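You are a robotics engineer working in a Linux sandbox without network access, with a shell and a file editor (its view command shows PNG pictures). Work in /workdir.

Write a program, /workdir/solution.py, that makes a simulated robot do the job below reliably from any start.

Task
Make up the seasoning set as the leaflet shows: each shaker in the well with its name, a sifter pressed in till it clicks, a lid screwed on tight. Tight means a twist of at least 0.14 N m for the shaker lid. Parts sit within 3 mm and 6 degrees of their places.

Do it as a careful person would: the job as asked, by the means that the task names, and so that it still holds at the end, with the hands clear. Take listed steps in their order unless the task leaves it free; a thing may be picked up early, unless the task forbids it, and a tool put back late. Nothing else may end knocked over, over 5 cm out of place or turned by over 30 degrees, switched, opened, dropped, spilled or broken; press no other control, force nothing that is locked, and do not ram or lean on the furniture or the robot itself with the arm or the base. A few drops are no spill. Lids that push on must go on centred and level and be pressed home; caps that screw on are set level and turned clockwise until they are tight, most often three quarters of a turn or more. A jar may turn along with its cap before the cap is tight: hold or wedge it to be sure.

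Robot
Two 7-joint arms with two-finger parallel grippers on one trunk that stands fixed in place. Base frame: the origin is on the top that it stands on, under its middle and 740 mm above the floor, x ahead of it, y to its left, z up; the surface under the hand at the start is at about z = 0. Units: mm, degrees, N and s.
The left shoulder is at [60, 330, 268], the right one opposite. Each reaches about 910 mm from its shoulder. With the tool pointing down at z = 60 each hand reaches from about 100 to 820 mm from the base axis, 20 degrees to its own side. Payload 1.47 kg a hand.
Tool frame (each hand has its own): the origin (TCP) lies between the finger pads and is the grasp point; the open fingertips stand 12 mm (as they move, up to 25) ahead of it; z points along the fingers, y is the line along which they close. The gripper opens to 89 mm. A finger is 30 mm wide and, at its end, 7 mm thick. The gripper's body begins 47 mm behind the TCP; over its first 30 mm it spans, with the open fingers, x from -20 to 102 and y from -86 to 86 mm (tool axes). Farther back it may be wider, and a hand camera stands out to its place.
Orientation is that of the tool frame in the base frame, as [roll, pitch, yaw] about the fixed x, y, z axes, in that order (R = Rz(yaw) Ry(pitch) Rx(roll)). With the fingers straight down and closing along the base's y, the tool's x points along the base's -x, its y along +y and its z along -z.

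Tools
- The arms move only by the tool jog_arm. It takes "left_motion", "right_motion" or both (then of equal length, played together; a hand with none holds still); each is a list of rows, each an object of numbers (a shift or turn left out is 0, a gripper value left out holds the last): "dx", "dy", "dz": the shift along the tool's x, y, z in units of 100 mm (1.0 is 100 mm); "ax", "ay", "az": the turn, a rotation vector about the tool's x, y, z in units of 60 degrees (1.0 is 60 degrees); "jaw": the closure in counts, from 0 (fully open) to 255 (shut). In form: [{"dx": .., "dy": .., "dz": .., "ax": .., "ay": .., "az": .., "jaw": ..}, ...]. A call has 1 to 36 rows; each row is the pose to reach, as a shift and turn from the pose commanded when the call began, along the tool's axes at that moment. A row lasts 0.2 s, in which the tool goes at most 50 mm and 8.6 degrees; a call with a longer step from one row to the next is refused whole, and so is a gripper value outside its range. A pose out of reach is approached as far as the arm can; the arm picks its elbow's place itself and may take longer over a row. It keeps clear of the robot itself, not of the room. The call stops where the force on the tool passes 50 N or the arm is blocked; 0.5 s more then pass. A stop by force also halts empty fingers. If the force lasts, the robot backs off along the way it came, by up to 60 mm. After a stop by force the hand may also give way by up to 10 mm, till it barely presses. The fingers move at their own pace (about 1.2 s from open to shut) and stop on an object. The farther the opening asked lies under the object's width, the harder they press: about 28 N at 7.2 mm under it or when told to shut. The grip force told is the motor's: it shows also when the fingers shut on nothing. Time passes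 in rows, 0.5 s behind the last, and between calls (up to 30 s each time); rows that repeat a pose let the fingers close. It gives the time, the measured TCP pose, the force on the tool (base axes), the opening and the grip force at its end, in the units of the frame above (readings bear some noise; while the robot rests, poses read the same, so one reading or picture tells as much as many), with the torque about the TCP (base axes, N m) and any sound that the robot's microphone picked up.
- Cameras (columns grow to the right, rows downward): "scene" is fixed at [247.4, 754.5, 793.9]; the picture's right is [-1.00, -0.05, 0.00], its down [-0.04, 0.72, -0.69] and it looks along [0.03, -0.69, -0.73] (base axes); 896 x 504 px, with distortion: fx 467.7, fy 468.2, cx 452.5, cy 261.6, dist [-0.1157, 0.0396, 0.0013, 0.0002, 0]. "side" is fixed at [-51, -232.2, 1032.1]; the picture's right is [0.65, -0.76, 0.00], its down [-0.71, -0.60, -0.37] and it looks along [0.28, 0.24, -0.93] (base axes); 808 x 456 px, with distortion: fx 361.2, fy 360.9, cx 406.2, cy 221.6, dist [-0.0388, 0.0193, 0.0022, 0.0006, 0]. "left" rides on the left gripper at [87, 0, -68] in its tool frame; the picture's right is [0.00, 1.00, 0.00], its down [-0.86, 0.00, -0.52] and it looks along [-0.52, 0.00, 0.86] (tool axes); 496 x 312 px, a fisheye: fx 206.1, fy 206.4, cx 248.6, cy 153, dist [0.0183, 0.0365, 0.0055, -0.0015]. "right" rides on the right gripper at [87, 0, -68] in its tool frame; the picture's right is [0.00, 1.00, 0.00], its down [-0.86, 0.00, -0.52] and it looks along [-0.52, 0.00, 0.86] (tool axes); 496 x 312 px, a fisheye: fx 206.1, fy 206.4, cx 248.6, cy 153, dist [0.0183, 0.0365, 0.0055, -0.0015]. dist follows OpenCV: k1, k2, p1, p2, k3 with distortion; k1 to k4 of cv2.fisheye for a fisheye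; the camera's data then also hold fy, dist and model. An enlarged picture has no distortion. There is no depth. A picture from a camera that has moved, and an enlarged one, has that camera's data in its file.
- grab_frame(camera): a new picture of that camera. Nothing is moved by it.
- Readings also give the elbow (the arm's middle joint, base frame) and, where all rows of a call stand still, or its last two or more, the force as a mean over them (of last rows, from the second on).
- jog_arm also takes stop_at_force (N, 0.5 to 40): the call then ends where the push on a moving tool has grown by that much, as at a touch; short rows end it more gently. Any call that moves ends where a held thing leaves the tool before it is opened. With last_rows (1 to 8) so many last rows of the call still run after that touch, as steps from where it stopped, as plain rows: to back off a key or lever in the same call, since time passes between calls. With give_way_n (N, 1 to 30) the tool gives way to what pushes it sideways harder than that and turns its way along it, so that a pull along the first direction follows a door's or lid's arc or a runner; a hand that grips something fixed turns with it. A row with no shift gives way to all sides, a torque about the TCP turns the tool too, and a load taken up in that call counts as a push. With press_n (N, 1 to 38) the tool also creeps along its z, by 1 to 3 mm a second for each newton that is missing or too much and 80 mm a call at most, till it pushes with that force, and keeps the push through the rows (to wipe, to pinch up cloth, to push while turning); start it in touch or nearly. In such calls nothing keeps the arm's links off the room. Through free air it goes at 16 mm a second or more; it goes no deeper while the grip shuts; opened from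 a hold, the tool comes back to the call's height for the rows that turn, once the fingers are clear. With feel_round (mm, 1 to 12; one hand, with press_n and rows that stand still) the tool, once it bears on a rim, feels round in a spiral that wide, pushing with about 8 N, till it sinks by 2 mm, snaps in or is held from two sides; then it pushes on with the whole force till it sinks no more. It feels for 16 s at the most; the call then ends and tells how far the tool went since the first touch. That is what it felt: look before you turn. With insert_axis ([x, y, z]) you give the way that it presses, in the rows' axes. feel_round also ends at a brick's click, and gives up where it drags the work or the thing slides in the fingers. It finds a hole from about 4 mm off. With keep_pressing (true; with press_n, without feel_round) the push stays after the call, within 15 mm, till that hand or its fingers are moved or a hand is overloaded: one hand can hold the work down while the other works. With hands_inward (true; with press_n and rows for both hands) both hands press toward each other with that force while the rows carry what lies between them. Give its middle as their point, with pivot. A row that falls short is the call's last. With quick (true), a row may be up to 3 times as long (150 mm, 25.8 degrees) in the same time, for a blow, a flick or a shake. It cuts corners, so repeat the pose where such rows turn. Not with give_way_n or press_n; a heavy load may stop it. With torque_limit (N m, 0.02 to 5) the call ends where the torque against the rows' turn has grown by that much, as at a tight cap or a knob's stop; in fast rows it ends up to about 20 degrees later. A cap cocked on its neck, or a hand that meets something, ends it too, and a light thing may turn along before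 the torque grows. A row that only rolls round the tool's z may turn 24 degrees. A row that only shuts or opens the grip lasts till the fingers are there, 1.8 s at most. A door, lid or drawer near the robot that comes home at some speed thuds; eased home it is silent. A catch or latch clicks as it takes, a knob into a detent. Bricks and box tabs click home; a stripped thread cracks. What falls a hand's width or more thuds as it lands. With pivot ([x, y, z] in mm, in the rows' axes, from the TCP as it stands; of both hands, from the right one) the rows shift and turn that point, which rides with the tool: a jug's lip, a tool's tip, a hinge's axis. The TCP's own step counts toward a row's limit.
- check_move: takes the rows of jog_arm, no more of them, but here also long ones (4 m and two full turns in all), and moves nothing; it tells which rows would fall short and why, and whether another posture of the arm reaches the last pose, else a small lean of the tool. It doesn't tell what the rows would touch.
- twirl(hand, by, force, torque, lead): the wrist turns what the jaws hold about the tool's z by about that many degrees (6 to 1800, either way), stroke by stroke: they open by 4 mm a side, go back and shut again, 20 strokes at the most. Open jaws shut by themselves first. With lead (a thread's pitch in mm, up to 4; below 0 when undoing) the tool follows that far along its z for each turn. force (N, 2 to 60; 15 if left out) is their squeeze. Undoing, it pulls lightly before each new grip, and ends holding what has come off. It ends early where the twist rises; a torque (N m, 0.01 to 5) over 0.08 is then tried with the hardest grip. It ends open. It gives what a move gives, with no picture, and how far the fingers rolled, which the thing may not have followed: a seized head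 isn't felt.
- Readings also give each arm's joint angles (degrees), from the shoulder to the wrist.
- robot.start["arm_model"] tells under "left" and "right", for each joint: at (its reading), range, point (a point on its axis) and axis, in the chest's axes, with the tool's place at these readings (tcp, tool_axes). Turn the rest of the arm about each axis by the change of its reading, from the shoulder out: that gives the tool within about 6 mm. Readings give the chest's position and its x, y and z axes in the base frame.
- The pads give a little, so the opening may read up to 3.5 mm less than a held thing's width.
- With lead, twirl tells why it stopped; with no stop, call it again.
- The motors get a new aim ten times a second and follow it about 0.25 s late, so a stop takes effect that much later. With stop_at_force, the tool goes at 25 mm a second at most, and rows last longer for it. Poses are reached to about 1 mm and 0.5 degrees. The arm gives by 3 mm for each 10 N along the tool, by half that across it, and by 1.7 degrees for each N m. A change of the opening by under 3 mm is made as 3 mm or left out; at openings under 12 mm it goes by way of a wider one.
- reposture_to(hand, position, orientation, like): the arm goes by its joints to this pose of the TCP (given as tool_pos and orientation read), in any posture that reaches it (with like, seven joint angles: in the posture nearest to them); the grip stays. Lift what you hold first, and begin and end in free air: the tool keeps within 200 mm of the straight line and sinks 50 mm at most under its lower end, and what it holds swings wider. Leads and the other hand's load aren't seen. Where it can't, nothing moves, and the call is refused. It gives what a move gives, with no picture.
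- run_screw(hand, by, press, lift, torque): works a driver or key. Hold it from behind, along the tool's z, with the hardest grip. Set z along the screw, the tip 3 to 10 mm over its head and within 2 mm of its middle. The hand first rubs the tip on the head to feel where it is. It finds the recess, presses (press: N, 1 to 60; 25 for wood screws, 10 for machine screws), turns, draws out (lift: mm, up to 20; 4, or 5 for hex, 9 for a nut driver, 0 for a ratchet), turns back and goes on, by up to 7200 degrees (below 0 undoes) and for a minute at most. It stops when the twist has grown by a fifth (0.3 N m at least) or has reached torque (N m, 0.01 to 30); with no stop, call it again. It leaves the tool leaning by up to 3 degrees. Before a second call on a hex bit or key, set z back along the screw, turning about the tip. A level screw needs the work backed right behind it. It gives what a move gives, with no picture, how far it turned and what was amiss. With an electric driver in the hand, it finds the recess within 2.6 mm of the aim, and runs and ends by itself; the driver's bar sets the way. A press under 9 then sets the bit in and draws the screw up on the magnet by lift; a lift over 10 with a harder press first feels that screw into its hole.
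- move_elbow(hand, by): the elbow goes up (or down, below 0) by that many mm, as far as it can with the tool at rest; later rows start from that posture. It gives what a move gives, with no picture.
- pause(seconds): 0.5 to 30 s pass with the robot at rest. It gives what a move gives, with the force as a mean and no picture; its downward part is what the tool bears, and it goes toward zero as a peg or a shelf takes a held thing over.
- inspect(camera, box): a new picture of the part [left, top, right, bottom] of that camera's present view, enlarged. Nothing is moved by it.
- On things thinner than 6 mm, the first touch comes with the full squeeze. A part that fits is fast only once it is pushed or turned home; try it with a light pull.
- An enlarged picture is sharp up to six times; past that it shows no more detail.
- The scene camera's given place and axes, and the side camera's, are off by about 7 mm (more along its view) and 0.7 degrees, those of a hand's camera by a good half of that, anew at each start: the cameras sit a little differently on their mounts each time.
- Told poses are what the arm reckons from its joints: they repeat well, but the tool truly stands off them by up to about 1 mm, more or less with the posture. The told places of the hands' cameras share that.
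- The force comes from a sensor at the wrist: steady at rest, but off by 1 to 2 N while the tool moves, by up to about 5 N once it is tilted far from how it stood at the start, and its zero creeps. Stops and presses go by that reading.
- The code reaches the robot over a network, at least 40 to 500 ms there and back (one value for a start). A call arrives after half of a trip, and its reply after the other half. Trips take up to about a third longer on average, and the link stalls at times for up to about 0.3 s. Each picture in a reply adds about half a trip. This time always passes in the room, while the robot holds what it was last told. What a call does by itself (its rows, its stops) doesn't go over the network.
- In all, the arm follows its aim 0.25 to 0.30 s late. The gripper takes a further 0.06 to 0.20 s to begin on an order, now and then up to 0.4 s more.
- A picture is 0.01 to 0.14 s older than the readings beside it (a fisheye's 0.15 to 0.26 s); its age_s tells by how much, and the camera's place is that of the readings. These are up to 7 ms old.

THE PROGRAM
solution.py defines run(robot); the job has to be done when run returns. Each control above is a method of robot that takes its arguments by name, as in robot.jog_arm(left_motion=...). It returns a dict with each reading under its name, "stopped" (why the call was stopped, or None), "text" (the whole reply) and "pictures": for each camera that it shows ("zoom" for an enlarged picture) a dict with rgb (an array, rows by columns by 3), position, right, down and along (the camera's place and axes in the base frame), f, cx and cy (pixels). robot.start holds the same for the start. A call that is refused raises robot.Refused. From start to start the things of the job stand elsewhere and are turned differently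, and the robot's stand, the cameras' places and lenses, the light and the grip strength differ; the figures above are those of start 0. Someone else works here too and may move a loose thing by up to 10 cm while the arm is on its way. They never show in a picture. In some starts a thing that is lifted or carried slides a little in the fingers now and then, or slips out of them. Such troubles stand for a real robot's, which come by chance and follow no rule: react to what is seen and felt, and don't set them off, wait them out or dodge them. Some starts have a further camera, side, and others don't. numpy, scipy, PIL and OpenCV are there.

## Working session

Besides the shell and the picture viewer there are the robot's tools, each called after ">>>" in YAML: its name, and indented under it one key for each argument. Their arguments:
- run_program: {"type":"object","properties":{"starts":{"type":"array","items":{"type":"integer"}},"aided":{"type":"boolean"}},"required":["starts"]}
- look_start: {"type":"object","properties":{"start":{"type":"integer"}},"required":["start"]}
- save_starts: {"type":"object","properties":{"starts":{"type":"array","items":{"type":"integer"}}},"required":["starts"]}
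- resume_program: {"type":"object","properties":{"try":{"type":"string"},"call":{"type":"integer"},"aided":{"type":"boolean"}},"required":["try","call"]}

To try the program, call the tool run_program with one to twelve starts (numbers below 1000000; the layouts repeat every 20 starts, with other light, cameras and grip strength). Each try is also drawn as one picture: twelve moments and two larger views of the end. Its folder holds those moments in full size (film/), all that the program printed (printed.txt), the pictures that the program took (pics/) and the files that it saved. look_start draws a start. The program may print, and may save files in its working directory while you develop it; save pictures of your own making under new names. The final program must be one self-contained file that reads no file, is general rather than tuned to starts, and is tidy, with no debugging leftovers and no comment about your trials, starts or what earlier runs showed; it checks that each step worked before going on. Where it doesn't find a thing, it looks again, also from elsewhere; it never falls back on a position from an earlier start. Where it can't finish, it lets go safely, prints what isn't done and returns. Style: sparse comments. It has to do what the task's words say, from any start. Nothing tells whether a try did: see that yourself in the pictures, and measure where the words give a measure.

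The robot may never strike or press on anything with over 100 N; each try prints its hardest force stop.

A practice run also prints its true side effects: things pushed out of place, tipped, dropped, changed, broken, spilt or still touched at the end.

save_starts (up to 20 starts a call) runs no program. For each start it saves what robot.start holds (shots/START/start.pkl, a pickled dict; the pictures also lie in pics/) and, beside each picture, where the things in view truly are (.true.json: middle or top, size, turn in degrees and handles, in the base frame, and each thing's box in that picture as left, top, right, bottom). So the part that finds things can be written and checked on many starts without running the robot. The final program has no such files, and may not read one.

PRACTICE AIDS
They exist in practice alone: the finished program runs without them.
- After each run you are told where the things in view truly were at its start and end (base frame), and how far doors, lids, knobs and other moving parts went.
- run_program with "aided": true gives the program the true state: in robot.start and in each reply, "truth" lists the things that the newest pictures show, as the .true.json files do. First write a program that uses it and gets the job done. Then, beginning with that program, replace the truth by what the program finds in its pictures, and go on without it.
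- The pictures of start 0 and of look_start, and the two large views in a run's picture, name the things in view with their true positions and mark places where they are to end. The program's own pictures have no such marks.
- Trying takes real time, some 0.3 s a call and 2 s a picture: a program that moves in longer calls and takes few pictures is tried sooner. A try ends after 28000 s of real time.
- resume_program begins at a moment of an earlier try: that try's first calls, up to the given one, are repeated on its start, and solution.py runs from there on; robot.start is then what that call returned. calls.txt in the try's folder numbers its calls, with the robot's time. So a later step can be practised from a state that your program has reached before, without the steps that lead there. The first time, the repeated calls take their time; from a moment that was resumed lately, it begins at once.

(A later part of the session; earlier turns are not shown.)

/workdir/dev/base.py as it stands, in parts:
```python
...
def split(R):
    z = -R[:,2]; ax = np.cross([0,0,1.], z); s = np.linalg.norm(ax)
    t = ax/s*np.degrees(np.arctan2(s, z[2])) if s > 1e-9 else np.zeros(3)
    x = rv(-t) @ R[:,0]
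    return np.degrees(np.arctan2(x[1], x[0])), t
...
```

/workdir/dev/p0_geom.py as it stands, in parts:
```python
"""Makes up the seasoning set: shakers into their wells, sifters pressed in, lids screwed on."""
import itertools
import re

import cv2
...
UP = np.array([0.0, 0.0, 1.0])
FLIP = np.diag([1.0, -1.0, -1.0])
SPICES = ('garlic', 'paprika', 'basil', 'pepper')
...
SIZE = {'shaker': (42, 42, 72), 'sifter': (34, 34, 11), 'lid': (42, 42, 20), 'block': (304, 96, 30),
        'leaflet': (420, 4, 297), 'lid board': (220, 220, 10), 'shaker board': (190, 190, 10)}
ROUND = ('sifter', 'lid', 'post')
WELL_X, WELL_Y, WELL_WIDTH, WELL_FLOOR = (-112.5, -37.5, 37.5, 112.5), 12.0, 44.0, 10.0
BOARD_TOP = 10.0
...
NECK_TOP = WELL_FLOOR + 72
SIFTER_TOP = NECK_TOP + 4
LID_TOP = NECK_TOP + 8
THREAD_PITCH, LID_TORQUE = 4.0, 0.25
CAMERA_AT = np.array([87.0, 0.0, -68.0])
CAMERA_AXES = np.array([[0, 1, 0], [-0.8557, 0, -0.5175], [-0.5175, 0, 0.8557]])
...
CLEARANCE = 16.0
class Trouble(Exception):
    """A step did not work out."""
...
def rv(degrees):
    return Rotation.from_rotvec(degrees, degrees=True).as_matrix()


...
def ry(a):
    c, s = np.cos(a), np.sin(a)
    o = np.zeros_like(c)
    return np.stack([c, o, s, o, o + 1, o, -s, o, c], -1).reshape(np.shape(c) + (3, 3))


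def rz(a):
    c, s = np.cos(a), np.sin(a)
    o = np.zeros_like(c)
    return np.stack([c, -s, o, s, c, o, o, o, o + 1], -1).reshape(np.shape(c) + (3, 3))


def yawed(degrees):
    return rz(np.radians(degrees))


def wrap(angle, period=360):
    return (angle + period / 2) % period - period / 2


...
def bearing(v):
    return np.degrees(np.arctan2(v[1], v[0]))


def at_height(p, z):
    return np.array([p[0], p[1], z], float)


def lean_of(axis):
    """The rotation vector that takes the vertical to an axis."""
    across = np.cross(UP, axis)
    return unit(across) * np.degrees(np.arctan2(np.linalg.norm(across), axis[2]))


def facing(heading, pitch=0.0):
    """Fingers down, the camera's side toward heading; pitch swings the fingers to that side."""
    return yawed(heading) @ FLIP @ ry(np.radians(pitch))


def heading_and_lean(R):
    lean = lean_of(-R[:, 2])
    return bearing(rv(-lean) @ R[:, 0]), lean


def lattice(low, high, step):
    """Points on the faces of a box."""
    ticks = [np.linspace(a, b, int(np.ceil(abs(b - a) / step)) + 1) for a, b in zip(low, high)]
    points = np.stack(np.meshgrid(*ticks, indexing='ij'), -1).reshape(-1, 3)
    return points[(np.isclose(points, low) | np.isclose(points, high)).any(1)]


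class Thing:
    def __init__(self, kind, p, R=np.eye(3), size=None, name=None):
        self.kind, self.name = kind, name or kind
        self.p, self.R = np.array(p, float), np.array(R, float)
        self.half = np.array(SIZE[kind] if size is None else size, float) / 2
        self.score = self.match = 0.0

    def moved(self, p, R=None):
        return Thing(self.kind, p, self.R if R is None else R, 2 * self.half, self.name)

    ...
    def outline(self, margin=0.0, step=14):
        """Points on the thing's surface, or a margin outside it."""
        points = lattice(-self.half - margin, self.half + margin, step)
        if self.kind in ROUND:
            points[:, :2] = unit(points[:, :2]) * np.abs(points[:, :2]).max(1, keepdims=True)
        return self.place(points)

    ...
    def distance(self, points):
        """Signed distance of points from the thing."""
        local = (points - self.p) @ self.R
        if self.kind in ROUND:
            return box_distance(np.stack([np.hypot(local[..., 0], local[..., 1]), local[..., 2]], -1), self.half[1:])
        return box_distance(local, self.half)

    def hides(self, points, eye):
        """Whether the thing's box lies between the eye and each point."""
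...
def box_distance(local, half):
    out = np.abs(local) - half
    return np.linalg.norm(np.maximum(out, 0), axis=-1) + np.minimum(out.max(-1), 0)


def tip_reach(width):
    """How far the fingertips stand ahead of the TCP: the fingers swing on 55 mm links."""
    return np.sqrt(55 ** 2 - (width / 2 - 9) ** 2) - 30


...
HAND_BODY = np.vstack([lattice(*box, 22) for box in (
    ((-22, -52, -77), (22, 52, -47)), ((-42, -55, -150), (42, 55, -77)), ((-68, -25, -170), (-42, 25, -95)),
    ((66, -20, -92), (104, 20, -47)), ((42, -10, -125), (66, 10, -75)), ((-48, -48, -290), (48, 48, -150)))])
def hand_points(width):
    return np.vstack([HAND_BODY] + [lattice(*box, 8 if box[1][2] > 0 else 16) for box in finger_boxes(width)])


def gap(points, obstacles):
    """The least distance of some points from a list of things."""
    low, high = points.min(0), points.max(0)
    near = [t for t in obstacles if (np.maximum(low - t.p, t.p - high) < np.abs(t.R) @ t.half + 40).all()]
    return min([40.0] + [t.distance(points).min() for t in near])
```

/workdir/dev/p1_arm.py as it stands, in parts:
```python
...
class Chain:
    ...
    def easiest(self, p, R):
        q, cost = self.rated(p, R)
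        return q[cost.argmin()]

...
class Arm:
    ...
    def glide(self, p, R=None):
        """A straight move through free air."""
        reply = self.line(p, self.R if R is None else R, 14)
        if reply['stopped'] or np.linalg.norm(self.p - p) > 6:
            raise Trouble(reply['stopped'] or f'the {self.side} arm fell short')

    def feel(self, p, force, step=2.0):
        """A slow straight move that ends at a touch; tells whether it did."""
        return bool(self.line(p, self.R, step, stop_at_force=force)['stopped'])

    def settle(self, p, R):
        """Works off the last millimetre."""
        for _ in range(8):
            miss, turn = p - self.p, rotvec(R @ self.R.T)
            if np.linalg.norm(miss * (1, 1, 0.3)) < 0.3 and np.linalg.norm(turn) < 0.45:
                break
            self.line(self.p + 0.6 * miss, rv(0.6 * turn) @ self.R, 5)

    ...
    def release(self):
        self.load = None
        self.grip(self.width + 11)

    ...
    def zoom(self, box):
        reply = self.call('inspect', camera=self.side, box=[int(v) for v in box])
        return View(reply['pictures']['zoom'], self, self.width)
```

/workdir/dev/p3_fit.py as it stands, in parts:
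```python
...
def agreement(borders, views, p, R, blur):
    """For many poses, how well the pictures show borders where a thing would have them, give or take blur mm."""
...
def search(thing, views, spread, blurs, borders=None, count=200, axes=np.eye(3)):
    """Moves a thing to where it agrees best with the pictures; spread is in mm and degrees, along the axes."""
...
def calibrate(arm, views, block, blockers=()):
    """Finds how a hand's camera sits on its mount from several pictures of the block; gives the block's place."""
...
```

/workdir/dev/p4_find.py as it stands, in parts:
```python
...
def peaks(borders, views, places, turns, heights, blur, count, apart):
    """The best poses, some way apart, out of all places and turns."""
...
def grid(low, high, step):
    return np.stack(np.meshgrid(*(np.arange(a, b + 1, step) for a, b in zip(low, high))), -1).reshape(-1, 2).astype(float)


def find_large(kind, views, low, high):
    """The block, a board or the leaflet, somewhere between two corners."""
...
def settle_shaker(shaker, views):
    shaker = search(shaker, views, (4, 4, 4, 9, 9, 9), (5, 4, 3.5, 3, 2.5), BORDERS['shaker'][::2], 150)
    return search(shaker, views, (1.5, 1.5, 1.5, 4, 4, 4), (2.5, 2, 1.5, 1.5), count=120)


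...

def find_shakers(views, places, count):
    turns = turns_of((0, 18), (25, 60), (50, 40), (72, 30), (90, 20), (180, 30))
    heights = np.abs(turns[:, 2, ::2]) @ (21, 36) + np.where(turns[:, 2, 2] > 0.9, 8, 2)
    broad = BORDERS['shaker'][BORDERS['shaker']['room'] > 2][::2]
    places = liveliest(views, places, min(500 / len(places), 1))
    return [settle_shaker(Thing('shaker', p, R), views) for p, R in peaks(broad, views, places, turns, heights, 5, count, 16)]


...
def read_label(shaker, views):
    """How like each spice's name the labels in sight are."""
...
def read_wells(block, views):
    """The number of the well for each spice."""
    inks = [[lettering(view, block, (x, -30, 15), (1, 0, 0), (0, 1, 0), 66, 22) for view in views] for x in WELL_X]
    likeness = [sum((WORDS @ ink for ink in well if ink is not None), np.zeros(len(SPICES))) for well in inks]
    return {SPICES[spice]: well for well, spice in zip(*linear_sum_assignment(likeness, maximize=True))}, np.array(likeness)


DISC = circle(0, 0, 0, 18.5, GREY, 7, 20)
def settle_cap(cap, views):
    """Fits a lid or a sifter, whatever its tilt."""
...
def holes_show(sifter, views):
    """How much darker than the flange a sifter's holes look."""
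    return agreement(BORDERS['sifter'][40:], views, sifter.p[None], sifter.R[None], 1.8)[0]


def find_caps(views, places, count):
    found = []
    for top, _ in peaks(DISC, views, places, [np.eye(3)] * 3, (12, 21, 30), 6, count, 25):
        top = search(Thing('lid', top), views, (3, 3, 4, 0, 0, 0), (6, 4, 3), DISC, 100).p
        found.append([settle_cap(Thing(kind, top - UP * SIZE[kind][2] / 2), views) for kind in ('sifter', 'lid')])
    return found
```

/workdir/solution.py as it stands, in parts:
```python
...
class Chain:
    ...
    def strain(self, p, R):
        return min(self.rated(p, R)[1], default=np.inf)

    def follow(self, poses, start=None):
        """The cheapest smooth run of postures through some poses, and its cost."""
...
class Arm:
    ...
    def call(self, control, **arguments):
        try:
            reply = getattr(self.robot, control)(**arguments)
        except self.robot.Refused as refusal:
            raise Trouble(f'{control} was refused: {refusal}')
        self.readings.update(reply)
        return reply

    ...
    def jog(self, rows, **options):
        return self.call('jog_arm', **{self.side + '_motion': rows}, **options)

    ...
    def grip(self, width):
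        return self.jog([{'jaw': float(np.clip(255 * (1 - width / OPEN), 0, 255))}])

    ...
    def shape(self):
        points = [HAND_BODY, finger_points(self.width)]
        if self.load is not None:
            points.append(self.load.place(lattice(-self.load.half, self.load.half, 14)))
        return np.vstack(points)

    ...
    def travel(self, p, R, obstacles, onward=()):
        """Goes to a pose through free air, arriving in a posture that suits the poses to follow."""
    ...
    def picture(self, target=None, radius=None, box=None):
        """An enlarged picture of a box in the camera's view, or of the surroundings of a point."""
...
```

```bash
cd /workdir/dev && python3 - <<'E'
s=open('p4_find.py').read()
s=s.replace('''def find_shakers(views, places, count):''','''def distinct(things, least, apart):
    kept = []
    for thing in sorted(things, key=lambda t: -t.score):
        if thing.score > least and all(np.linalg.norm(thing.p - other.p) > apart for other in kept):
            kept.append(thing)
    return kept


def find_shakers(views, places, count):''')
s=s.replace('''    return [settle_shaker(Thing('shaker', p, R), views) for p, R in peaks(broad, views, places, turns, heights, 5, count, 16)]
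''','''    starts = peaks(broad, views, places, turns, heights, 5, count, 16)
    return distinct([settle_shaker(Thing('shaker', p, R), views) for p, R in starts], 0.15, 40)
''')
s=s.replace("for well, spice in zip(*linear_sum_assignment(likeness, maximize=True))}, np.array(likeness)","for well, spice in zip(*linear_sum_assignment(likeness, maximize=True))}")
a=s.index("def find_caps")
s=s[:a]+'''def find_caps(views, places, count):
    found = []
    for top, _ in peaks(DISC, views, places, [np.eye(3)] * 3, (12, 21, 30), 6, count, 25):
        top = search(Thing('lid', top), views, (3, 3, 4, 0, 0, 0), (6, 4, 3), DISC, 100).p
        cap = settle_cap(Thing('sifter', top - UP * SIZE['sifter'][2] / 2), views)
        if holes_show(cap, views) < 0:
            cap = settle_cap(Thing('lid', top - UP * SIZE['lid'][2] / 2), views)
        cap.score = cap.match
        found.append(cap)
    return distinct(found, 0.33, 25)


'''
open('p4_find.py','w').write(s)
E
cat > p5_plan.py <<'E'
# ---------------------------------------------------------------- choosing poses

Grasp = namedtuple('Grasp', 'arm load opening')

# Where the pads meet a thing: height over its middle, offset along the tool's x, depth behind the fingertips.
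STRAIGHT_CONTACT = {'shaker': (10, 0, 12), 'sifter': (3.5, 0, 4), 'lid': (2.5, 0, 7.5)}
SLANTED_CONTACTS = {'shaker': ((10, 0, 12), (10, 0, 7), (0, 0, 12), (0, 0, 7)),
                    'sifter': ((3.5, 0, 3.5), (3.5, 8, 3), (3.5, -8, 3)), 'lid': ((3, 0, 6), (3, 8, 6), (3, -8, 6))}
APPROACH, LIFT, STEEPEST = 65.0, 45.0, 61.0
REGRASP, SECOND_REGRASP = 12.0, 40.0
TABLE = Thing('table', (300, 0, -50), size=(3000, 3000, 100))


def post(x, y, radius, low, high):
    return Thing('post', (x, y, (low + high) / 2), size=(2 * radius, 2 * radius, high - low))


def cheapest(options, more):
    """Yields (cost, option) by rising cost; options come with a first cost, and more adds the rest when needed."""
    heap = [(cost, k, False, option) for k, (cost, option) in enumerate(options)]
    heapq.heapify(heap)
    while heap and heap[0][0] < np.inf:
        cost, k, whole, option = heapq.heappop(heap)
        if whole:
            yield cost, option
        else:
            heapq.heappush(heap, (cost + more(*option), k, True, option))


def squeeze(room, least, ample):
    """The cost of passing near something."""
    return np.inf if room < least else 8 * max((ample - room) / (ample - least), 0) ** 2


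def holding(thing, load):
    """The tool's pose when it holds a thing that way."""
    R = thing.R @ load.R.T
    return thing.p - R @ load.p, R


def slant(R):
    return np.degrees(np.arccos(np.clip(-R[2, 2], -1, 1)))


def stood(load):
    """The held thing, set upright on the table by the least turn."""
    return load.moved(UP * load.half[2], rv(-lean_of(FLIP @ load.R[:, 2])) @ FLIP @ load.R)


@functools.cache
def loads(kind):
    """The ways to hold a thing, as its poses in the tool's frame, each with the cost of what has to follow."""
    found, width = [], SIZE[kind][1]
    for swing in range(-170, 181, 10) if kind == 'shaker' else range(-50, 51, 10):
        for height, aside, depth in SLANTED_CONTACTS[kind] if swing else [STRAIGHT_CONTACT[kind]]:
            R = ry(np.radians(swing)) @ FLIP
            load = Thing(kind, (aside, 0, tip_reach(width) - depth) - height * R[:, 2], R)
            p, R = holding(stood(load), load)
            stands = slant(R) < STEEPEST and gap(HAND_BODY @ R.T + p, [TABLE]) > 8
            cost = 0 if not swing else (REGRASP if stands else SECOND_REGRASP) + abs(swing) / 20 - depth / 4 + 3
            found += [(cost, load.moved(load.p, load.R @ yawed(roll))) for roll in range(0, 360, 15 if kind in ROUND else 90)]
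    return found


def grasps(thing, arms, supports, obstacles, well):
    """Ways to take a thing that is bound for a well, the best first; obstacles gives those of an arm."""
    def more(arm, load, opening):
        p, R = holding(thing, load)
        hand = hand_points(opening) @ R.T
        cost = squeeze(gap(hand_points(2 * thing.half[1]) @ R.T + p, supports), 1.5, 4.5)
        for point in (p, p - 0.5 * APPROACH * R[:, 2], p - APPROACH * R[:, 2], p + LIFT * UP):
            if cost < np.inf:
                cost += squeeze(gap(hand + point, around[arm]), 2.5, 12) / 2
        if cost < np.inf:
            cost += max(arm.chain.strain(p, R), arm.chain.strain(p - APPROACH * R[:, 2], R))
        return cost

    around, options = {arm: obstacles(arm) for arm in arms}, []
    for arm in arms:
        onward = min(arm.chain.strain(well, facing(heading)) for heading in (0, 90, -90))
        for cost, load in loads(thing.kind):
            lean = slant(holding(thing, load)[1])
            if lean < STEEPEST:
                cost += (lean / 25) ** 2 + (0 if cost else min(onward, REGRASP))
                options += [(cost + extra, Grasp(arm, load, 2 * thing.half[1] + play)) for play, extra in ((20, 0), (9, 3))]
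    return cheapest(options, more)


def viewpoints(arm, target, distance, obstacles, wish):
    """Poses from which the hand's camera looks at a thing; wish rates a heading."""
    def more(p, R):
        cost = arm.chain.strain(p, R)
        if cost < np.inf:
            hidden = np.any([t.hides(points, p + R @ CAMERA_AT) for t in obstacles if t.kind != 'post'], 0)
            cost += squeeze(gap(hand @ R.T + p, obstacles), CLEARANCE + 2, 35) + 20 * hidden.mean()
        return cost

    hand, points, options = hand_points(arm.width), target.outline(step=25), []
    points = points[points[:, 2] >= target.p[2]]
    for heading, pitch, further in itertools.product(range(-180, 180, 15), (0, -20, 20), (0, 50, 110)):
        R = facing(heading, pitch)
        p = target.p - R @ (CAMERA_AT + (distance + further) * CAMERA_AXES[2])
        options.append((wish(heading) + abs(pitch) / 5 + further / 20, (p, R)))
    return cheapest(options, more)


def resting_places(arm, boards, obstacles):
    """Poses in which the held thing can be put down: upright if the grip allows it, else lying."""
    def more(thing):
        p, R = holding(thing, load)
        ends = (p, p - APPROACH * R[:, 2], p + LIFT * UP)
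        cost = squeeze(gap(HAND_BODY @ R.T + p, [TABLE, *boards]), 5, 14)
        cost += sum(squeeze(gap(hand @ R.T + point, obstacles), 12, 30) for point in ends)
        return cost if cost == np.inf else cost + max(arm.chain.strain(point, R) for point in ends)

    load, hand = arm.load, hand_points(arm.width + 11)
    spots = grid((170, -330), (440, 560), 15)
    edge = np.min([box_distance(((spots - b.p[:2]) @ b.R[:2, :2]), b.half[:2]) for b in boards] + [np.full(len(spots), 99)], 0)
    spots = np.c_[spots, np.where(edge < 0, BOARD_TOP, 0)]
    room = np.min([t.distance(spots + 20 * UP) for t in obstacles], 0)
    cost = np.linalg.norm(spots[:, :2] - arm.p[:2], axis=1) / 80 + (np.clip(90 - room, 0, None) / 15) ** 2
    options, upright = [], stood(load)
    lying = [] if load.kind in ROUND else [(SECOND_REGRASP, upright.moved(UP * load.half[0], rv([90, 0, 0]) @ yawed(roll)))
                                           for roll in range(0, 360, 90)]
    for first, rest in [(0, upright)] + lying:
        lean = slant(holding(rest, load)[1])
        reach = np.abs(rest.outline()[:, :2]).max() + 14
        fits = np.flatnonzero((np.abs(edge) > reach) & (room > reach + 10))
        for k, yaw in itertools.product(fits[np.argsort(cost[fits])[:80:2]], range(0, 360, 30)):
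            if lean < STEEPEST + 4:
                options.append((first + cost[k] + (lean / 25) ** 2, (rest.moved(spots[k] + rest.p, yawed(yaw) @ rest.R),)))
    return cheapest(options, more)


E
cat > p6_job.py <<'E'
# ---------------------------------------------------------------- the job

KINDS = ('shaker', 'sifter', 'lid')
SEAT = {'shaker': NECK_TOP - 36, 'sifter': SIFTER_TOP - 5.5, 'lid': LID_TOP - 10}  # heights of the middle, when home
ENTRY = {'shaker': 20.0, 'sifter': 7.0, 'lid': 16.0}  # how far over its seat a part first meets what takes it
SINK = {'shaker': 17.0, 'sifter': 2.2, 'lid': 6.0}  # how far past that it has to get while it is held
REST = {'left': ((330, 560, 300), 30), 'right': ((440, -300, 300), 20)}

# The survey: the camera's place and heading, with the hand high over everything.
STATIONS = {'left': ((300, -30, -90), (460, 130, 0), (300, 230, -90), (460, 430, 0), (300, 620, 90)),
            'right': ((300, -380, -90), (480, -200, 0), (280, 50, 90))}
HALVES = ((90, 0, 270, 200), (226, 0, 406, 200))
SURVEY_HEIGHT = 295.0
AREAS = {'shaker': ((90, 110), (540, 680)), 'cap': ((0, -440), (520, 170))}


class Job:
    def __init__(self, robot):
        readings = dict(robot.start)
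        self.left, self.right = self.arms = [Arm(robot, side, readings) for side in ('left', 'right')]
        self.fixtures = [post(0, 0, 56, 0, 110), post(0, 0, 30, 110, 1000), Thing('wall', (300, -590, 500), size=(2000, 200, 1000))]
        for arm in self.arms:
            x, y, _ = arm.chain.shoulder
            self.fixtures += [post(x, y, 66, 0, 190), post(x, y, 125, 190, 340)]
        self.unseen = [Thing('unseen', (650, 150, 135), size=(560, 1400, 270)), Thing('unseen', (300, 150, 50), size=(700, 1400, 100))]
        self.block, self.boards, self.wells = None, [], {}
        self.loose, self.lost = [], None
        self.stacks = {spice: [] for spice in SPICES}
        self.unsecured = None
        self.misses = self.setbacks = 0

    # ---- what is where

    def seat(self, spice, kind):
        return Thing(kind, self.block.place([WELL_X[self.wells[spice]], WELL_Y, SEAT[kind] - self.block.half[2]]), self.block.R)

    def placed(self):
        return [self.seat(spice, kind) for spice, stack in self.stacks.items() for kind in stack]

    def obstacles(self, arm, but=None):
        other = self.left if arm is self.right else self.right
        things = self.fixtures + self.unseen + self.loose + [post(*REST[other.side][0][:2], 110, 270, 700)]
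        things += [] if self.block is None else [self.block, *self.placed()]
        return [t for t in things if t is not but]

    def note(self, things):
        """Takes newly seen things into the list of loose ones, in place of those that they overlap."""
        for thing in things:
            if all(t.distance(thing.p) > 0 for t in self.obstacles(self.left) if t not in self.loose):
                self.loose = [t for t in self.loose if t.distance(thing.p) > 8] + [thing]

    def waiting(self, kind):
        """The spices that are ready for a part of this kind."""
        return [spice for spice, stack in self.stacks.items() if len(stack) == KINDS.index(kind)]

    # ---- moving and looking

    def park(self, arm):
        place, heading = REST[arm.side]
        if np.linalg.norm(arm.p - place) > 10:
            arm.travel(place, facing(heading), self.obstacles(arm) + self.boards + [TABLE])

    def go(self, arm, p, R, onward=()):
        self.park(self.left if arm is self.right else self.right)
        arm.travel(p, R, self.obstacles(arm) + self.boards + [TABLE], onward)

    def first_reached(self, options, reach):
        """Goes to the first of some options that the arm gets to."""
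        reason = 'there is no pose for it'
        for _, option in itertools.islice(options, 12):
            try:
                reach(*option)
                return option
            except Slipped:
                raise
            except Trouble as trouble:
                reason = trouble
        raise Trouble(reason)

    def look(self, arm, target, distance, margin, wish):
        options = viewpoints(arm, target, distance, self.obstacles(arm, target) + [TABLE], wish)
        self.first_reached(options, lambda p, R: self.go(arm, p, R))
        return arm.picture(target.outline(margin))

    def look_round(self, arm, target, distance, margin):
        """Two pictures of a thing from different sides; after a setback they are taken from new ones."""
        outward = bearing(target.p - arm.chain.shoulder) + (-45, 45, 0, -90, 90)[self.setbacks % 5]
        first = self.look(arm, target, distance, margin, lambda h: abs(wrap(h - outward)) / 20)
        before = heading_and_lean(arm.R)[0]
        return [first, self.look(arm, target, distance, margin, lambda h: abs(abs(wrap(h - before)) - 90) / 8)]

    def sweep(self, arm):
        views, shift = [], yawed(137 * self.setbacks)[:, 0] * 30 * bool(self.setbacks)
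        for x, y, heading in STATIONS[arm.side]:
            R = facing(heading)
            try:
                self.go(arm, at_height((x, y, 0) + shift - R @ CAMERA_AT, SURVEY_HEIGHT), R)
                views += [arm.zoom(box) for box in HALVES]
            except Trouble as trouble:
                print('left out a viewpoint:', trouble)
        return views

    def study_block(self, arm):
        """Learns how the hand's camera sits, from pictures of the block."""
        headings = (90, 0, -90, -130, 50) if arm is self.left else (0, 90, 150, 140, -40)
        middle = Thing('middle', self.block.p + 15 * UP, self.block.R, (130, 100, 2))
        views = [self.look(arm, self.block if k < 3 else middle, 345 if k < 3 else 230, 16, lambda h: abs(wrap(h - heading)) / 10)
                 for k, heading in enumerate(headings)]
        self.block = calibrate(arm, views, self.block)
        if self.block.match < 0.5:
            raise Trouble('the block is not seen clearly')
        return views

    def survey(self):
        left = self.sweep(self.left)
        self.block = find_large('block', left, (130, -50), (450, 320))
        leaflet = find_large('leaflet', left, (380, -100), (720, 420))
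        if self.block is None or self.block.match < 0.1:
            raise Trouble('the block is not found')
        self.wells = read_wells(self.block, self.study_block(self.left))
        leaflet = fit(search(leaflet, left, (6, 6, 0, 0, 0, 2), (8, 6, 4, 3)), left, (6, 6, 0, 0, 0, 3), (4, 3))
        right = self.sweep(self.right)
        self.study_block(self.right)
        if leaflet.match > 0.3:
            behind = yawed(leaflet.yaw)
            self.unseen = [leaflet, Thing('wall', leaflet.p + behind @ (0, 200, 0), behind, (2000, 200, 2000))]
        boards = [find_large('shaker board', left, (130, 230), (470, 620)), find_large('lid board', right, (130, -370), (470, 0))]
        self.boards = [board for board in boards if board is not None and board.match > 0.2]
        self.note(self.detect('shaker', left, AREAS['shaker'], 10)[:4])
        self.note(self.detect('cap', right, AREAS['cap'], 14)[:10])

    def detect(self, kind, views, area, count):
        places = grid(*area, 8 if kind == 'shaker' else 6)
        fixed = [t for t in self.fixtures + [self.block]]
        places = places[np.min([t.distance(np.c_[places, np.full(len(places), 10)]) for t in fixed], 0) > 8]
        return (find_shakers if kind == 'shaker' else find_caps)(views, places, count)

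    def nearest_arm(self, point):
        return min(self.arms, key=lambda arm: abs(np.linalg.norm((point - arm.chain.shoulder)[:2]) - 430))

    def seek(self, kind, around):
        """Looks for a part round the place where it was lost, or else everywhere."""
        if around is not None:
            area = Thing('area', at_height(around, 20), size=(230, 230, 2))
            views = self.look_round(self.nearest_arm(area.p), area, 330, 20)
            self.note(self.detect(kind, views, (area.p[:2] - 130, area.p[:2] + 130), 8))
        else:
            views = self.sweep(self.left) + self.sweep(self.right)
            self.note(self.detect(kind, views, (AREAS['cap'][0], AREAS['shaker'][1]), 16))

    def examine(self, arm, part):
        """Finds a part's pose exactly, and reads a shaker's name."""
        views = self.look_round(arm, part, 215, 20)
        self.loose.remove(part)
        found = self.detect(part.kind, views, (part.p[:2] - 16, part.p[:2] + 16), 3 if part.kind == 'shaker' else 1)
        found = [fit(t, views, (2, 2, 2, 4, 4, 4), blockers=self.loose + self.placed()) for t in found[:1]]
        if not found or found[0].match < 0.4:
            self.lost = part.p
            raise Trouble(f'the {part.name} is not where it was seen')
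        thing = found[0]
        if thing.tilt < (7 if thing.kind == 'lid' else 4):
            thing.R = yawed(thing.yaw)
            thing.p[2] = min((0, BOARD_TOP), key=lambda z: abs(thing.p[2] - thing.half[2] - z)) + thing.half[2]
            thing = fit(thing, views, (2, 2, 0.3, 0, 0, 2), (1.5, 1))
        self.note([thing])
        if thing.kind != part.kind:
            raise Trouble(f'what seemed a {part.kind} is a {thing.kind}')
        if thing.kind == 'shaker':
            likeness = read_label(thing, views)
            thing.name = SPICES[likeness.argmax()]
            if np.ptp(np.sort(likeness)[-2:]) < 0.15 or self.stacks[thing.name]:
                raise Trouble('a shaker\'s label is not readable')
        return thing

    # ---- taking and putting down

    def destination(self, thing):
        return thing.name if thing.name in SPICES else self.waiting(thing.kind)[0]

    def grasps(self, thing):
        well = at_height(self.seat(self.destination(thing), thing.kind).p, 100)
        return grasps(thing, self.arms, self.boards + [TABLE], lambda arm: self.obstacles(arm, thing), well)

    def fetch(self, kind):
        """Takes the part of this kind that is easiest to get at; gives the arm that holds it."""
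        plans = [(next(self.grasps(part), (99, None)), part) for part in self.loose if part.kind == kind]
        (_, plan), part = min(plans, key=lambda item: item[0][0] + 15 * item[1].setbacks)
        part.setbacks += 1
        setbacks, part = part.setbacks, self.examine(plan.arm if plan else self.nearest_arm(part.p), part)
        part.setbacks = setbacks

        def reach(arm, load, opening):
            p, R = holding(part, load)
            self.go(arm, p - APPROACH * R[:, 2], R, [(p, R)])
            arm.grip(opening)

        arm, load, _ = self.first_reached(self.grasps(part), reach)
        view = arm.picture(part.outline(10))
        seen = fit(search(part, [view], (1.5, 1.5, 0, 0, 0, 0), (3, 2, 1.5), count=100), [view], (2, 2, 0.3, 0, 0, 0), (1.5, 1),
                   [t for t in self.loose if t is not part])
        if seen.match < 0.35:
            raise Trouble(f'the {part.name} has been moved')
        self.take(arm, seen, load)
        self.loose.remove(part)
        self.misses = 0 if part.tilt < 1 and slant(load.R) < 1 else np.inf
        arm.glide(arm.p + LIFT * UP)
        return arm

    def take(self, arm, part, load):
        p, R = holding(part, load)
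        back = p - APPROACH * R[:, 2]
        touched = arm.feel(p - 6 * R[:, 2], 6, 5) or arm.settle(p - 5 * R[:, 2], R) or arm.feel(p, 4)
        if np.linalg.norm(arm.p - p) < 4.5:
            if touched:
                arm.glide(arm.p - 2.5 * R[:, 2])
            opening = arm.width
            arm.grip(0)
            if -4 < arm.width - 2 * part.half[1] < 2.5:
                arm.load = part.moved((part.p - arm.p) @ arm.R * (1, 0, 1), load.R)
                return
            arm.grip(opening)
        arm.glide(back)
        raise Trouble(f'the fingers did not get round the {part.name}')

    def put_down(self, arm):
        """Sets the held part on a free place, from where it can be taken in a better way."""
        def promising(thing):
            cost = next(self.grasps(thing), (np.inf,))[0]
            return cost < (REGRASP if thing.tilt < 1 else SECOND_REGRASP)

        def reach(thing):
            p, R = holding(thing, arm.load)
            self.go(arm, p + LIFT * UP, R, [(p, R), (p - APPROACH * R[:, 2], R)])

        places = resting_places(arm, self.boards, self.obstacles(arm))
        thing, = self.first_reached((option for option in places if promising(*option[1])), reach)
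        p, R = holding(thing, arm.load)
        if not arm.feel(p + 8 * UP, 4, 5):
            arm.feel(p - 12 * UP, 2.5, 1.5)
        thing.p[:2] = arm.held.p[:2]
        arm.release()
        self.loose.append(thing)
        arm.glide(arm.p - APPROACH * R[:, 2])

    # ---- fitting the parts

    def gauge_load(self, arm):
        """Sees how the held part sits in the fingers."""
        held = arm.held
        view = arm.picture(held.outline(8))
        if held.kind == 'sifter':
            R = held.R @ rz(np.radians(np.arange(0, 60, 4.0)))
            held.R = R[agreement(BORDERS['sifter'], [view], np.tile(held.p, (len(R), 1)), R, 1.8).argmax()]
        roll = 4 * (held.kind == 'sifter')
        held = search(held, [view], (2, 0.3, 2, 0, 3, roll), (3, 2.5, 2, 1.5, 1), axes=arm.R)
        held = fit(held, [view], (2, 1, 1, 1, 3, roll + 0.5), (1.5, 1, 0.7), axes=arm.R)
        if held.match < 0.35:
            self.misses = np.inf
            raise Trouble(f'the {held.name} is not seen clearly in the fingers')
        arm.load = held.moved((held.p - arm.p) @ arm.R, arm.R.T @ held.R)

    def gauge_seat(self, arm, spice, kind):
        """Sees where a part has to go, and corrects the block's place."""
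        blockers = [] if arm.load is None else [arm.held]
        if kind == 'shaker':
            view = arm.picture(self.seat(spice, kind).place(lattice((-100, -62, -16), (100, 38, -16), 50)))
            block = search(self.block, [view], (2, 2, 0, 0, 0, 1), (5, 4, 3, 2), count=100)
            block = fit(block, [view], (3, 3, 1.5, 0.3, 0.3, 2), (2, 1.2, 0.8), blockers + self.placed())
            match = block.match
            if match > 0.4:
                self.block = block.moved(block.p, yawed(block.yaw))
            seat = Thing(kind, block.place([WELL_X[self.wells[spice]], WELL_Y, 15]) + UP * (SEAT[kind] - 30), self.block.R)
        else:
            shaker = self.seat(spice, 'shaker')
            view = arm.picture(shaker.outline(8))
            shaker = search(shaker, [view], (2, 2, 0, 0, 0, 1), (3, 2.5, 2, 1.5), count=100)
            shaker = fit(shaker, [view], (3, 3, 1.5, 0.5, 0.5, 2), (1.5, 1, 0.7), blockers)
            match = shaker.match
            seat = Thing(kind, shaker.place([0, 0, 36]) + UP * (SEAT[kind] - NECK_TOP))
        if match < 0.4:
            raise Trouble(f'the place for the {spice} {kind} is not where it was')
        return seat

    def insert(self, arm):
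        """Lowers the held part into its well, or into or over its shaker's neck, and lets go of it."""
        kind, spice = arm.load.kind, self.destination(arm.load)
        seat, obstacles = self.seat(spice, kind), self.obstacles(arm)

        def poses(turn):
            p, R = holding(seat.moved(seat.p, yawed(turn) @ seat.R), arm.load)
            return [(p + (ENTRY[kind] + 25) * UP - 50 * R[:, 0], R), (p + (ENTRY[kind] + 8) * UP, R), (p + 6 * UP, R)]

        def more(turn):
            (beside, R), _, (home, _) = run = poses(turn)
            cost = max(arm.chain.strain(*pose) for pose in run) + 6 * abs(R[:, 0] @ seat.R[:, 0]) ** 2
            cost += squeeze(gap(arm.shape() @ R.T + beside, obstacles), CLEARANCE, 22)
            cost += squeeze(gap(HAND_BODY @ R.T + home, obstacles), 8, 25)
            if kind == 'lid' and cost < np.inf:
                cost += max(arm.chain.roll(arm.chain.easiest(home, R)) - 40, 0) / 4
            return cost

        def reach(turn):
            beside, *onward = poses(turn)
            self.go(arm, *beside, onward)

        self.misses += 1
        self.first_reached(cheapest([(0, (turn,)) for turn in range(0, 360, 15 if kind in ROUND else 90)], more), reach)
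        self.gauge_load(arm)
        seat, held = self.gauge_seat(arm, spice, kind), arm.held
        level = rv(-lean_of(held.R[:, 2])) @ held.R
        seat.R = level if kind in ROUND else yawed(held.yaw + wrap(seat.yaw - held.yaw, 90))
        p, R = holding(seat, arm.load)
        entry = p + ENTRY[kind] * UP
        arm.glide(entry + 9 * UP, R)
        arm.feel(entry + 3 * UP, 4)
        arm.settle(entry + 3 * UP, R)
        arm.heard = ''
        arm.feel(p - 3 * UP, 5, 1.5)
        if entry[2] - arm.p[2] < SINK[kind]:
            arm.glide(entry + 20 * UP)
            raise Trouble(f'the {held.name} did not go in')
        arm.release()
        self.stacks[spice].append(kind)
        if kind == 'shaker':
            arm.glide(arm.p + APPROACH * UP)
        else:
            self.unsecured = (arm, spice, seat)

    def press_sifter(self, arm, spice, seat):
        top = seat.p + UP * (seat.half[2] + tip_reach(0))
        R = facing(heading_and_lean(arm.R)[0])
        arm.glide(top + 14 * UP, R)
        arm.grip(0)
        arm.settle(top + 8 * UP, R)
        arm.feel(top - 2 * UP, 4, 1.5)
        for force in (18, 26, 34):
            if not re.search('snap|click', arm.heard):
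                arm.jog([{}] * 5, press_n=force)
        clicked = re.search('snap|click', arm.heard)
        arm.glide(top + 30 * UP, R)
        arm.grip(54)
        if not clicked:
            raise Trouble(f'the {spice} sifter did not click')

    def screw_lid(self, arm, spice, seat):
        rolled = 0.0
        for _ in range(2):
            text = arm.call('twirl', hand=arm.side, by=720, force=20, torque=LID_TORQUE, lead=THREAD_PITCH)['text']
            rolled += sum(map(float, re.findall(r'fingers rolled: (-?[\d.]+)', text)))
            tight = 'rose to the torque' in text
            if tight:
                break
        arm.glide(arm.p + 45 * UP)
        if not tight or rolled < 270:
            raise Trouble(f'the {spice} lid did not come tight')

    # ---- the whole

    def advance(self, kind):
        """Does the next piece of work on the parts of one kind."""
        arm = next((arm for arm in self.arms if arm.load is not None), None)
        if self.unsecured:
            work, self.unsecured = self.unsecured, None
            (self.press_sifter if kind == 'sifter' else self.screw_lid)(*work)
        elif arm:
            (self.insert if self.misses < 4 else self.put_down)(arm)
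        elif self.lost is not None or not any(part.kind == kind for part in self.loose):
            around, self.lost = self.lost, None
            self.seek(kind, around)
        else:
            self.fetch(kind)

    def make_up(self):
        self.survey()
        for kind in KINDS:
            for _ in range(45):
                if not self.waiting(kind) and not self.unsecured:
                    break
                try:
                    self.advance(kind)
                except Trouble as trouble:
                    print(trouble.args[0])
                    self.setbacks += 1
                    if isinstance(trouble, Slipped):
                        self.lost = trouble.args[1].p

    def finish(self):
        for arm in self.arms:
            try:
                if arm.load is not None:
                    self.put_down(arm)
                self.park(arm)
            except Trouble as trouble:
                print(trouble.args[0])
        for spice, stack in self.stacks.items():
            for kind in KINDS[len(stack):]:
                print(f'not done: the {spice} {kind}')


def run(robot):
    job = Job(robot)
    try:
        job.make_up()
    except Trouble as trouble:
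        print(trouble.args[0])
    job.finish()
E
python3 - <<'E'
s=open('/workdir/dev/p0_geom.py').read()
s=s.replace("import itertools\nimport re\n","import functools\nimport heapq\nimport itertools\nimport re\nfrom collections import namedtuple\n")
s=s.replace("        self.score = self.match = 0.0\n","        self.score = self.match = self.setbacks = 0\n")
open('/workdir/dev/p0_geom.py','w').write(s)
E
cat > dbg.py <<'E'


# ======== debugging (not part of the program)
import pickle as _pickle, time as _time, traceback as _tb, sys as _sys
np.set_printoptions(precision=1, suppress=True, linewidth=200)
_LOG = []; _T0 = _time.time(); _J = []
_NAMES = {'lid': 'shaker lid'}
def _truth(job, thing):
    th = job.left.readings.get('truth') or []
    c = [t for t in th if t['name'].endswith(_NAMES.get(thing.kind, thing.kind))]
    if not c: return ''
    t = min(c, key=lambda t: np.linalg.norm(t['centre'] - thing.p))
    return ' | truth %s d=%s tilt %s yaw %s' % (t['name'], thing.p - t['centre'], t['tilt'], t['yaw'])
def _say(t): return '%s %s tilt %.1f yaw %.1f s%.2f m%.2f' % (t.name, t.p, t.tilt, t.yaw, t.score, t.match)
_call = Arm.call
def _logged(self, control, **a):
    where = [f.name for f in _tb.extract_stack()[:-1]]
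    where = '/'.join(w for w in where[where.index('_main') + 2:] if w not in ('make_up', 'advance', 'first_reached', '<lambda>', 'reach', 'jog', 'line', 'wrapped', '<listcomp>'))
    load = None if self.load is None else (self.load.kind, self.load.p.copy(), self.load.R.copy())
    try:
        r = _call(self, control, **a)
    except Trouble as e:
        print('   !!', where, control, str(e.args[0])[:300]); raise
    finally:
        _LOG.append(dict(where=where, control=control, side=self.side, p=self.p, R=self.R, width=self.width, q=self.joints, load=load, mount=self.mount.copy(),
                         t=self.readings['time'], force=self.readings[self.side + '_wrist_force'], stopped=self.readings['stopped'], truth=self.readings.get('truth'), text=self.readings['text'],
                         args=a, picture=self.readings['pictures'].get('zoom') if control == 'inspect' else None))
    extra = [l for l in r['text'].split('\n') if re.match('heard|fingers rolled|strokes|.*leant|.*hardest', l) and 'so far' not in l]
    if (r['stopped'] and 'as much as was asked' not in r['stopped']) or extra: print('   #%d' % len(_LOG), where, control, self.p, 'w', self.width, (r['stopped'] or '')[:150], extra)
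    return r
Arm.call = _logged
def _wrap(name, after):
    f = getattr(Job, name)
    def wrapped(self, *a, **k):
        t = _time.process_time(); r = f(self, *a, **k)
        print('#%d t%.0f cpu%.1f %s:' % (len(_LOG), self.left.readings['time'], _time.process_time() - t, name), after(self, r, *a)); return r
    setattr(Job, name, wrapped)
def _loadsay(arm): return 'load %s lean %s' % (arm.load.p, lean_of(FLIP @ arm.load.R[:, 2])[:2])
_wrap('survey', lambda j, r: '%s %s %s\n  ' % (j.wells, j.left.mount, j.right.mount) + '\n  '.join(_say(t) for t in [j.block] + j.unseen[:1] + j.boards + j.loose))
_wrap('examine', lambda j, r, arm, part: arm.side + ' ' + _say(r) + _truth(j, r))
_wrap('take', lambda j, r, arm, part, load: '%s p %s head %.0f slant %.0f w %.1f %s' % (arm.side, arm.p, heading_and_lean(arm.R)[0], slant(arm.R), arm.width, _loadsay(arm)))
_wrap('put_down', lambda j, r, arm: _say(j.loose[-1]) + ' slant %.0f' % slant(arm.R))
_wrap('seek', lambda j, r, kind, around: '%s %s\n  ' % (kind, around) + '\n  '.join(_say(t) for t in j.loose))
_wrap('gauge_load', lambda j, r, arm: _loadsay(arm) + _truth(j, arm.held))
_wrap('gauge_seat', lambda j, r, arm, spice, kind: '%s %s vs nominal %s head %.0f' % (spice, r.p, r.p - j.seat(spice, kind).p, heading_and_lean(arm.R)[0]))
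_release = Arm.release
def _rel(self):
    print('   release at', self.held.p, 'F', self.readings[self.side + '_wrist_force']); _release(self)
Arm.release = _rel
_main = run
_main.__code__ = _main.__code__.replace(co_name='_main')
def run(robot):
    try: _main(robot)
    except Exception: _tb.print_exc(file=_sys.stdout)
    finally:
        _pickle.dump(dict(log=_LOG, start=dict(robot.start)), open('log.pkl', 'wb'))
        print('calls', len(_LOG), 'pictures', sum(e['picture'] is not None for e in _LOG), 'real', round(_time.time() - _T0), 'cpu', round(_time.process_time()))
E
cat > build.sh <<'E'
#!/bin/bash
# build.sh [debug files...]
cd /workdir/dev
python3 - "$@" <<'P'
import sys, glob
parts=[open(f).read().strip('\n') for f in sorted(glob.glob('p[0-9]_*.py'))+sys.argv[1:]]
open('/workdir/solution.py','w').write('\n\n\n'.join(parts)+'\n')
P
python3 -m py_compile /workdir/solution.py && wc -l /workdir/solution.py
E
chmod +x build.sh; ./build.sh dbg.py; python3 -m pyflakes /workdir/solution.py 2>&1 | head
```

```text
1432 /workdir/solution.py
python3.13: No module named pyflakes
```

>>> run_program:
  starts: [3]
  aided: true

```text
start 3: the program ran to its end; ended at 1625 s after 1195 calls; force stops 0; side effects: none; picture: runs/012_start3/film.png
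truly, at the start (base frame, mm): seasoning block middle [300.0, 103.0, 15.0], turned -84.0 degrees; garlic shaker middle [366.0, 472.0, 46.0], turned -106.0 degrees; paprika shaker middle [274.0, 426.0, 46.0], turned -98.0 degrees; basil shaker middle [347.0, 311.0, 46.0], turned 79.0 degrees; pepper shaker middle [255.0, 356.0, 46.0], turned 1.0 degrees; sifter middle [255.0, -143.0, 16.0], turned 90.0 degrees; sifter middle [254.0, -215.0, 16.0], turned 90.0 degrees; sifter middle [345.0, -126.0, 16.0], turned 1.0 degrees; sifter middle [366.0, -231.0, 16.0], turned -3.0 degrees; shaker lid middle [193.0, -274.0, 10.0], turned -157.0 degrees; shaker lid middle [326.0, -287.0, 20.0], turned 90.0 degrees; shaker lid middle [401.0, -169.0, 20.0], turned -166.0 degrees; shaker lid middle [408.0, -309.0, 20.0], turned 178.0 degrees; lid board middle [326.0, -215.0, 5.0], turned -90.0 degrees; seasoning set leaflet middle [568.0, 84.0, 133.0], turned -87.0 degrees; basil plant middle [625.0, -511.0, 125.0], turned -90.0 degrees
truly, at the end (base frame, mm): seasoning block middle [300.0, 103.0, 15.0], turned -84.0 degrees; garlic shaker middle [301.0, 216.0, 46.0], turned -84.0 degrees; paprika shaker middle [308.0, 142.0, 46.0], turned -175.0 degrees; basil shaker middle [316.0, 67.0, 46.0], turned 6.0 degrees; pepper shaker middle [324.0, -8.0, 46.0], turned 96.0 degrees; sifter middle [316.0, 67.0, 81.0], turned -121.0 degrees; sifter middle [308.0, 142.0, 81.0], turned -55.0 degrees; sifter middle [324.0, -8.0, 81.0], turned 125.0 degrees; sifter middle [301.0, 216.0, 81.0], turned -69.0 degrees; shaker lid middle [193.0, -274.0, 10.0], turned -157.0 degrees; shaker lid middle [165.0, 67.0, 10.0], turned 15.0 degrees; shaker lid middle [401.0, -169.0, 20.0], turned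 -166.0 degrees; shaker lid middle [301.0, 216.0, 80.0], turned 151.0 degrees; lid board middle [326.0, -215.0, 5.0], turned -90.0 degrees; shaker board middle [320.0, 380.0, 5.0], turned -90.0 degrees; basil plant middle [625.0, -511.0, 125.0], turned -90.0 degrees
oad: load [-2.7  0.5 20.7] lean [ 0.4 -1.6] | truth shaker lid d=[-3.9 -1.1 -1.7] tilt 0 yaw -52.0
the place for the paprika lid is not where it was
#1066 t1459 cpu0.1 gauge_load: load [-4.2  0.6 21.6] lean [ 0.7 -0.3] | truth shaker lid d=[-5.3 -0.5 -2.5] tilt 2 yaw -52.0
the place for the paprika lid is not where it was
#1070 t1461 cpu0.0 gauge_load: load [-4.   0.8 21.4] lean [ 0.8 -0.5] | truth shaker lid d=[-5.  -0.6 -2.4] tilt 1 yaw -52.0
the place for the paprika lid is not where it was
#1074 t1464 cpu0.1 gauge_load: load [-4.1  0.7 21.5] lean [ 0.8 -0.4] | truth shaker lid d=[-5.1 -0.6 -2.4] tilt 1 yaw -52.0
the place for the paprika lid is not where it was
   release at [170.1  75.3   7.2] F [0.0, 0.5, 1.3]
#1081 t1475 cpu0.6 put_down: lid [170.1  75.3  10. ] tilt 0.0 yaw -165.0 s0.00 m0.00 slant 1
#1096 t1502 cpu0.3 examine: right lid [170.8  71.8  10. ] tilt 0.0 yaw 0.7 s0.83 m0.83 | truth shaker lid d=[-0.2  1.8  0. ] tilt 0 yaw -143.0
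#1104 t1516 cpu0.0 take: right p [170.4  72.   29.5] head -150 slant 0 w 41.6 load [-0.   0.  19.4] lean [0. 0.]
#1110 t1522 cpu0.0 gauge_load: load [ 5.5  0.8 15.1] lean [ 0.2 -3.1] | truth shaker lid d=[-5.1  0.1  4.6] tilt 0 yaw -167.0
#1111 t1522 cpu0.0 gauge_seat: paprika [309.2 143.1  81.7] vs nominal [2.1 1.9 1.6] head -174
the lid did not go in
the lid is not seen clearly in the fingers
   release at [169.9  74.7  20.1] F [0.7, 1.0, 0.7]
#1126 t1543 cpu1.2 put_down: lid [169.9  74.7  10. ] tilt 0.0 yaw -150.0 s0.00 m0.00 slant 3
#1132 t1557 cpu0.3 examine: right lid [168.7  75.8   9.9] tilt 0.0 yaw 0.9 s0.89 m0.88 | truth shaker lid d=[-0.3  0.8 -0.1] tilt 0 yaw 74.0
#1147 t1574 cpu0.0 take: right p [169.8  76.1  28.7] head 121 slant 0 w 40.7 load [ 0.4 -0.  18.7] lean [0. 0.]
#1153 t1580 cpu0.0 gauge_load: load [ 5.5  0.4 13. ] lean [ 0.3 -1.8] | truth shaker lid d=[-6.5 -0.8  6.1] tilt 0 yaw 140.0
#1154 t1580 cpu0.0 gauge_seat: paprika [308.8 143.3  81.8] vs nominal [1.7 2.1 1.6] head -174
the lid did not go in
#1169 t1594 cpu0.0 gauge_load: load [8.4 0.5 8.3] lean [ 0.4 -3.8] | truth shaker lid d=[-10.6  -0.3  10.2] tilt 2 yaw 140.0
#1170 t1594 cpu0.0 gauge_seat: paprika [308.7 143.   81.9] vs nominal [1.6 1.8 1.7] head -174
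the lid did not go in
   release at [170.   75.1  25.3] F [0.8, 0.8, 0.3]
#1190 t1619 cpu0.7 put_down: lid [170.   75.1  10. ] tilt 0.0 yaw -60.0 s0.00 m0.00 slant 4
not done: the paprika lid
not done: the basil lid
not done: the pepper lid
calls 1195 pictures 173 real 935 cpu 170
```

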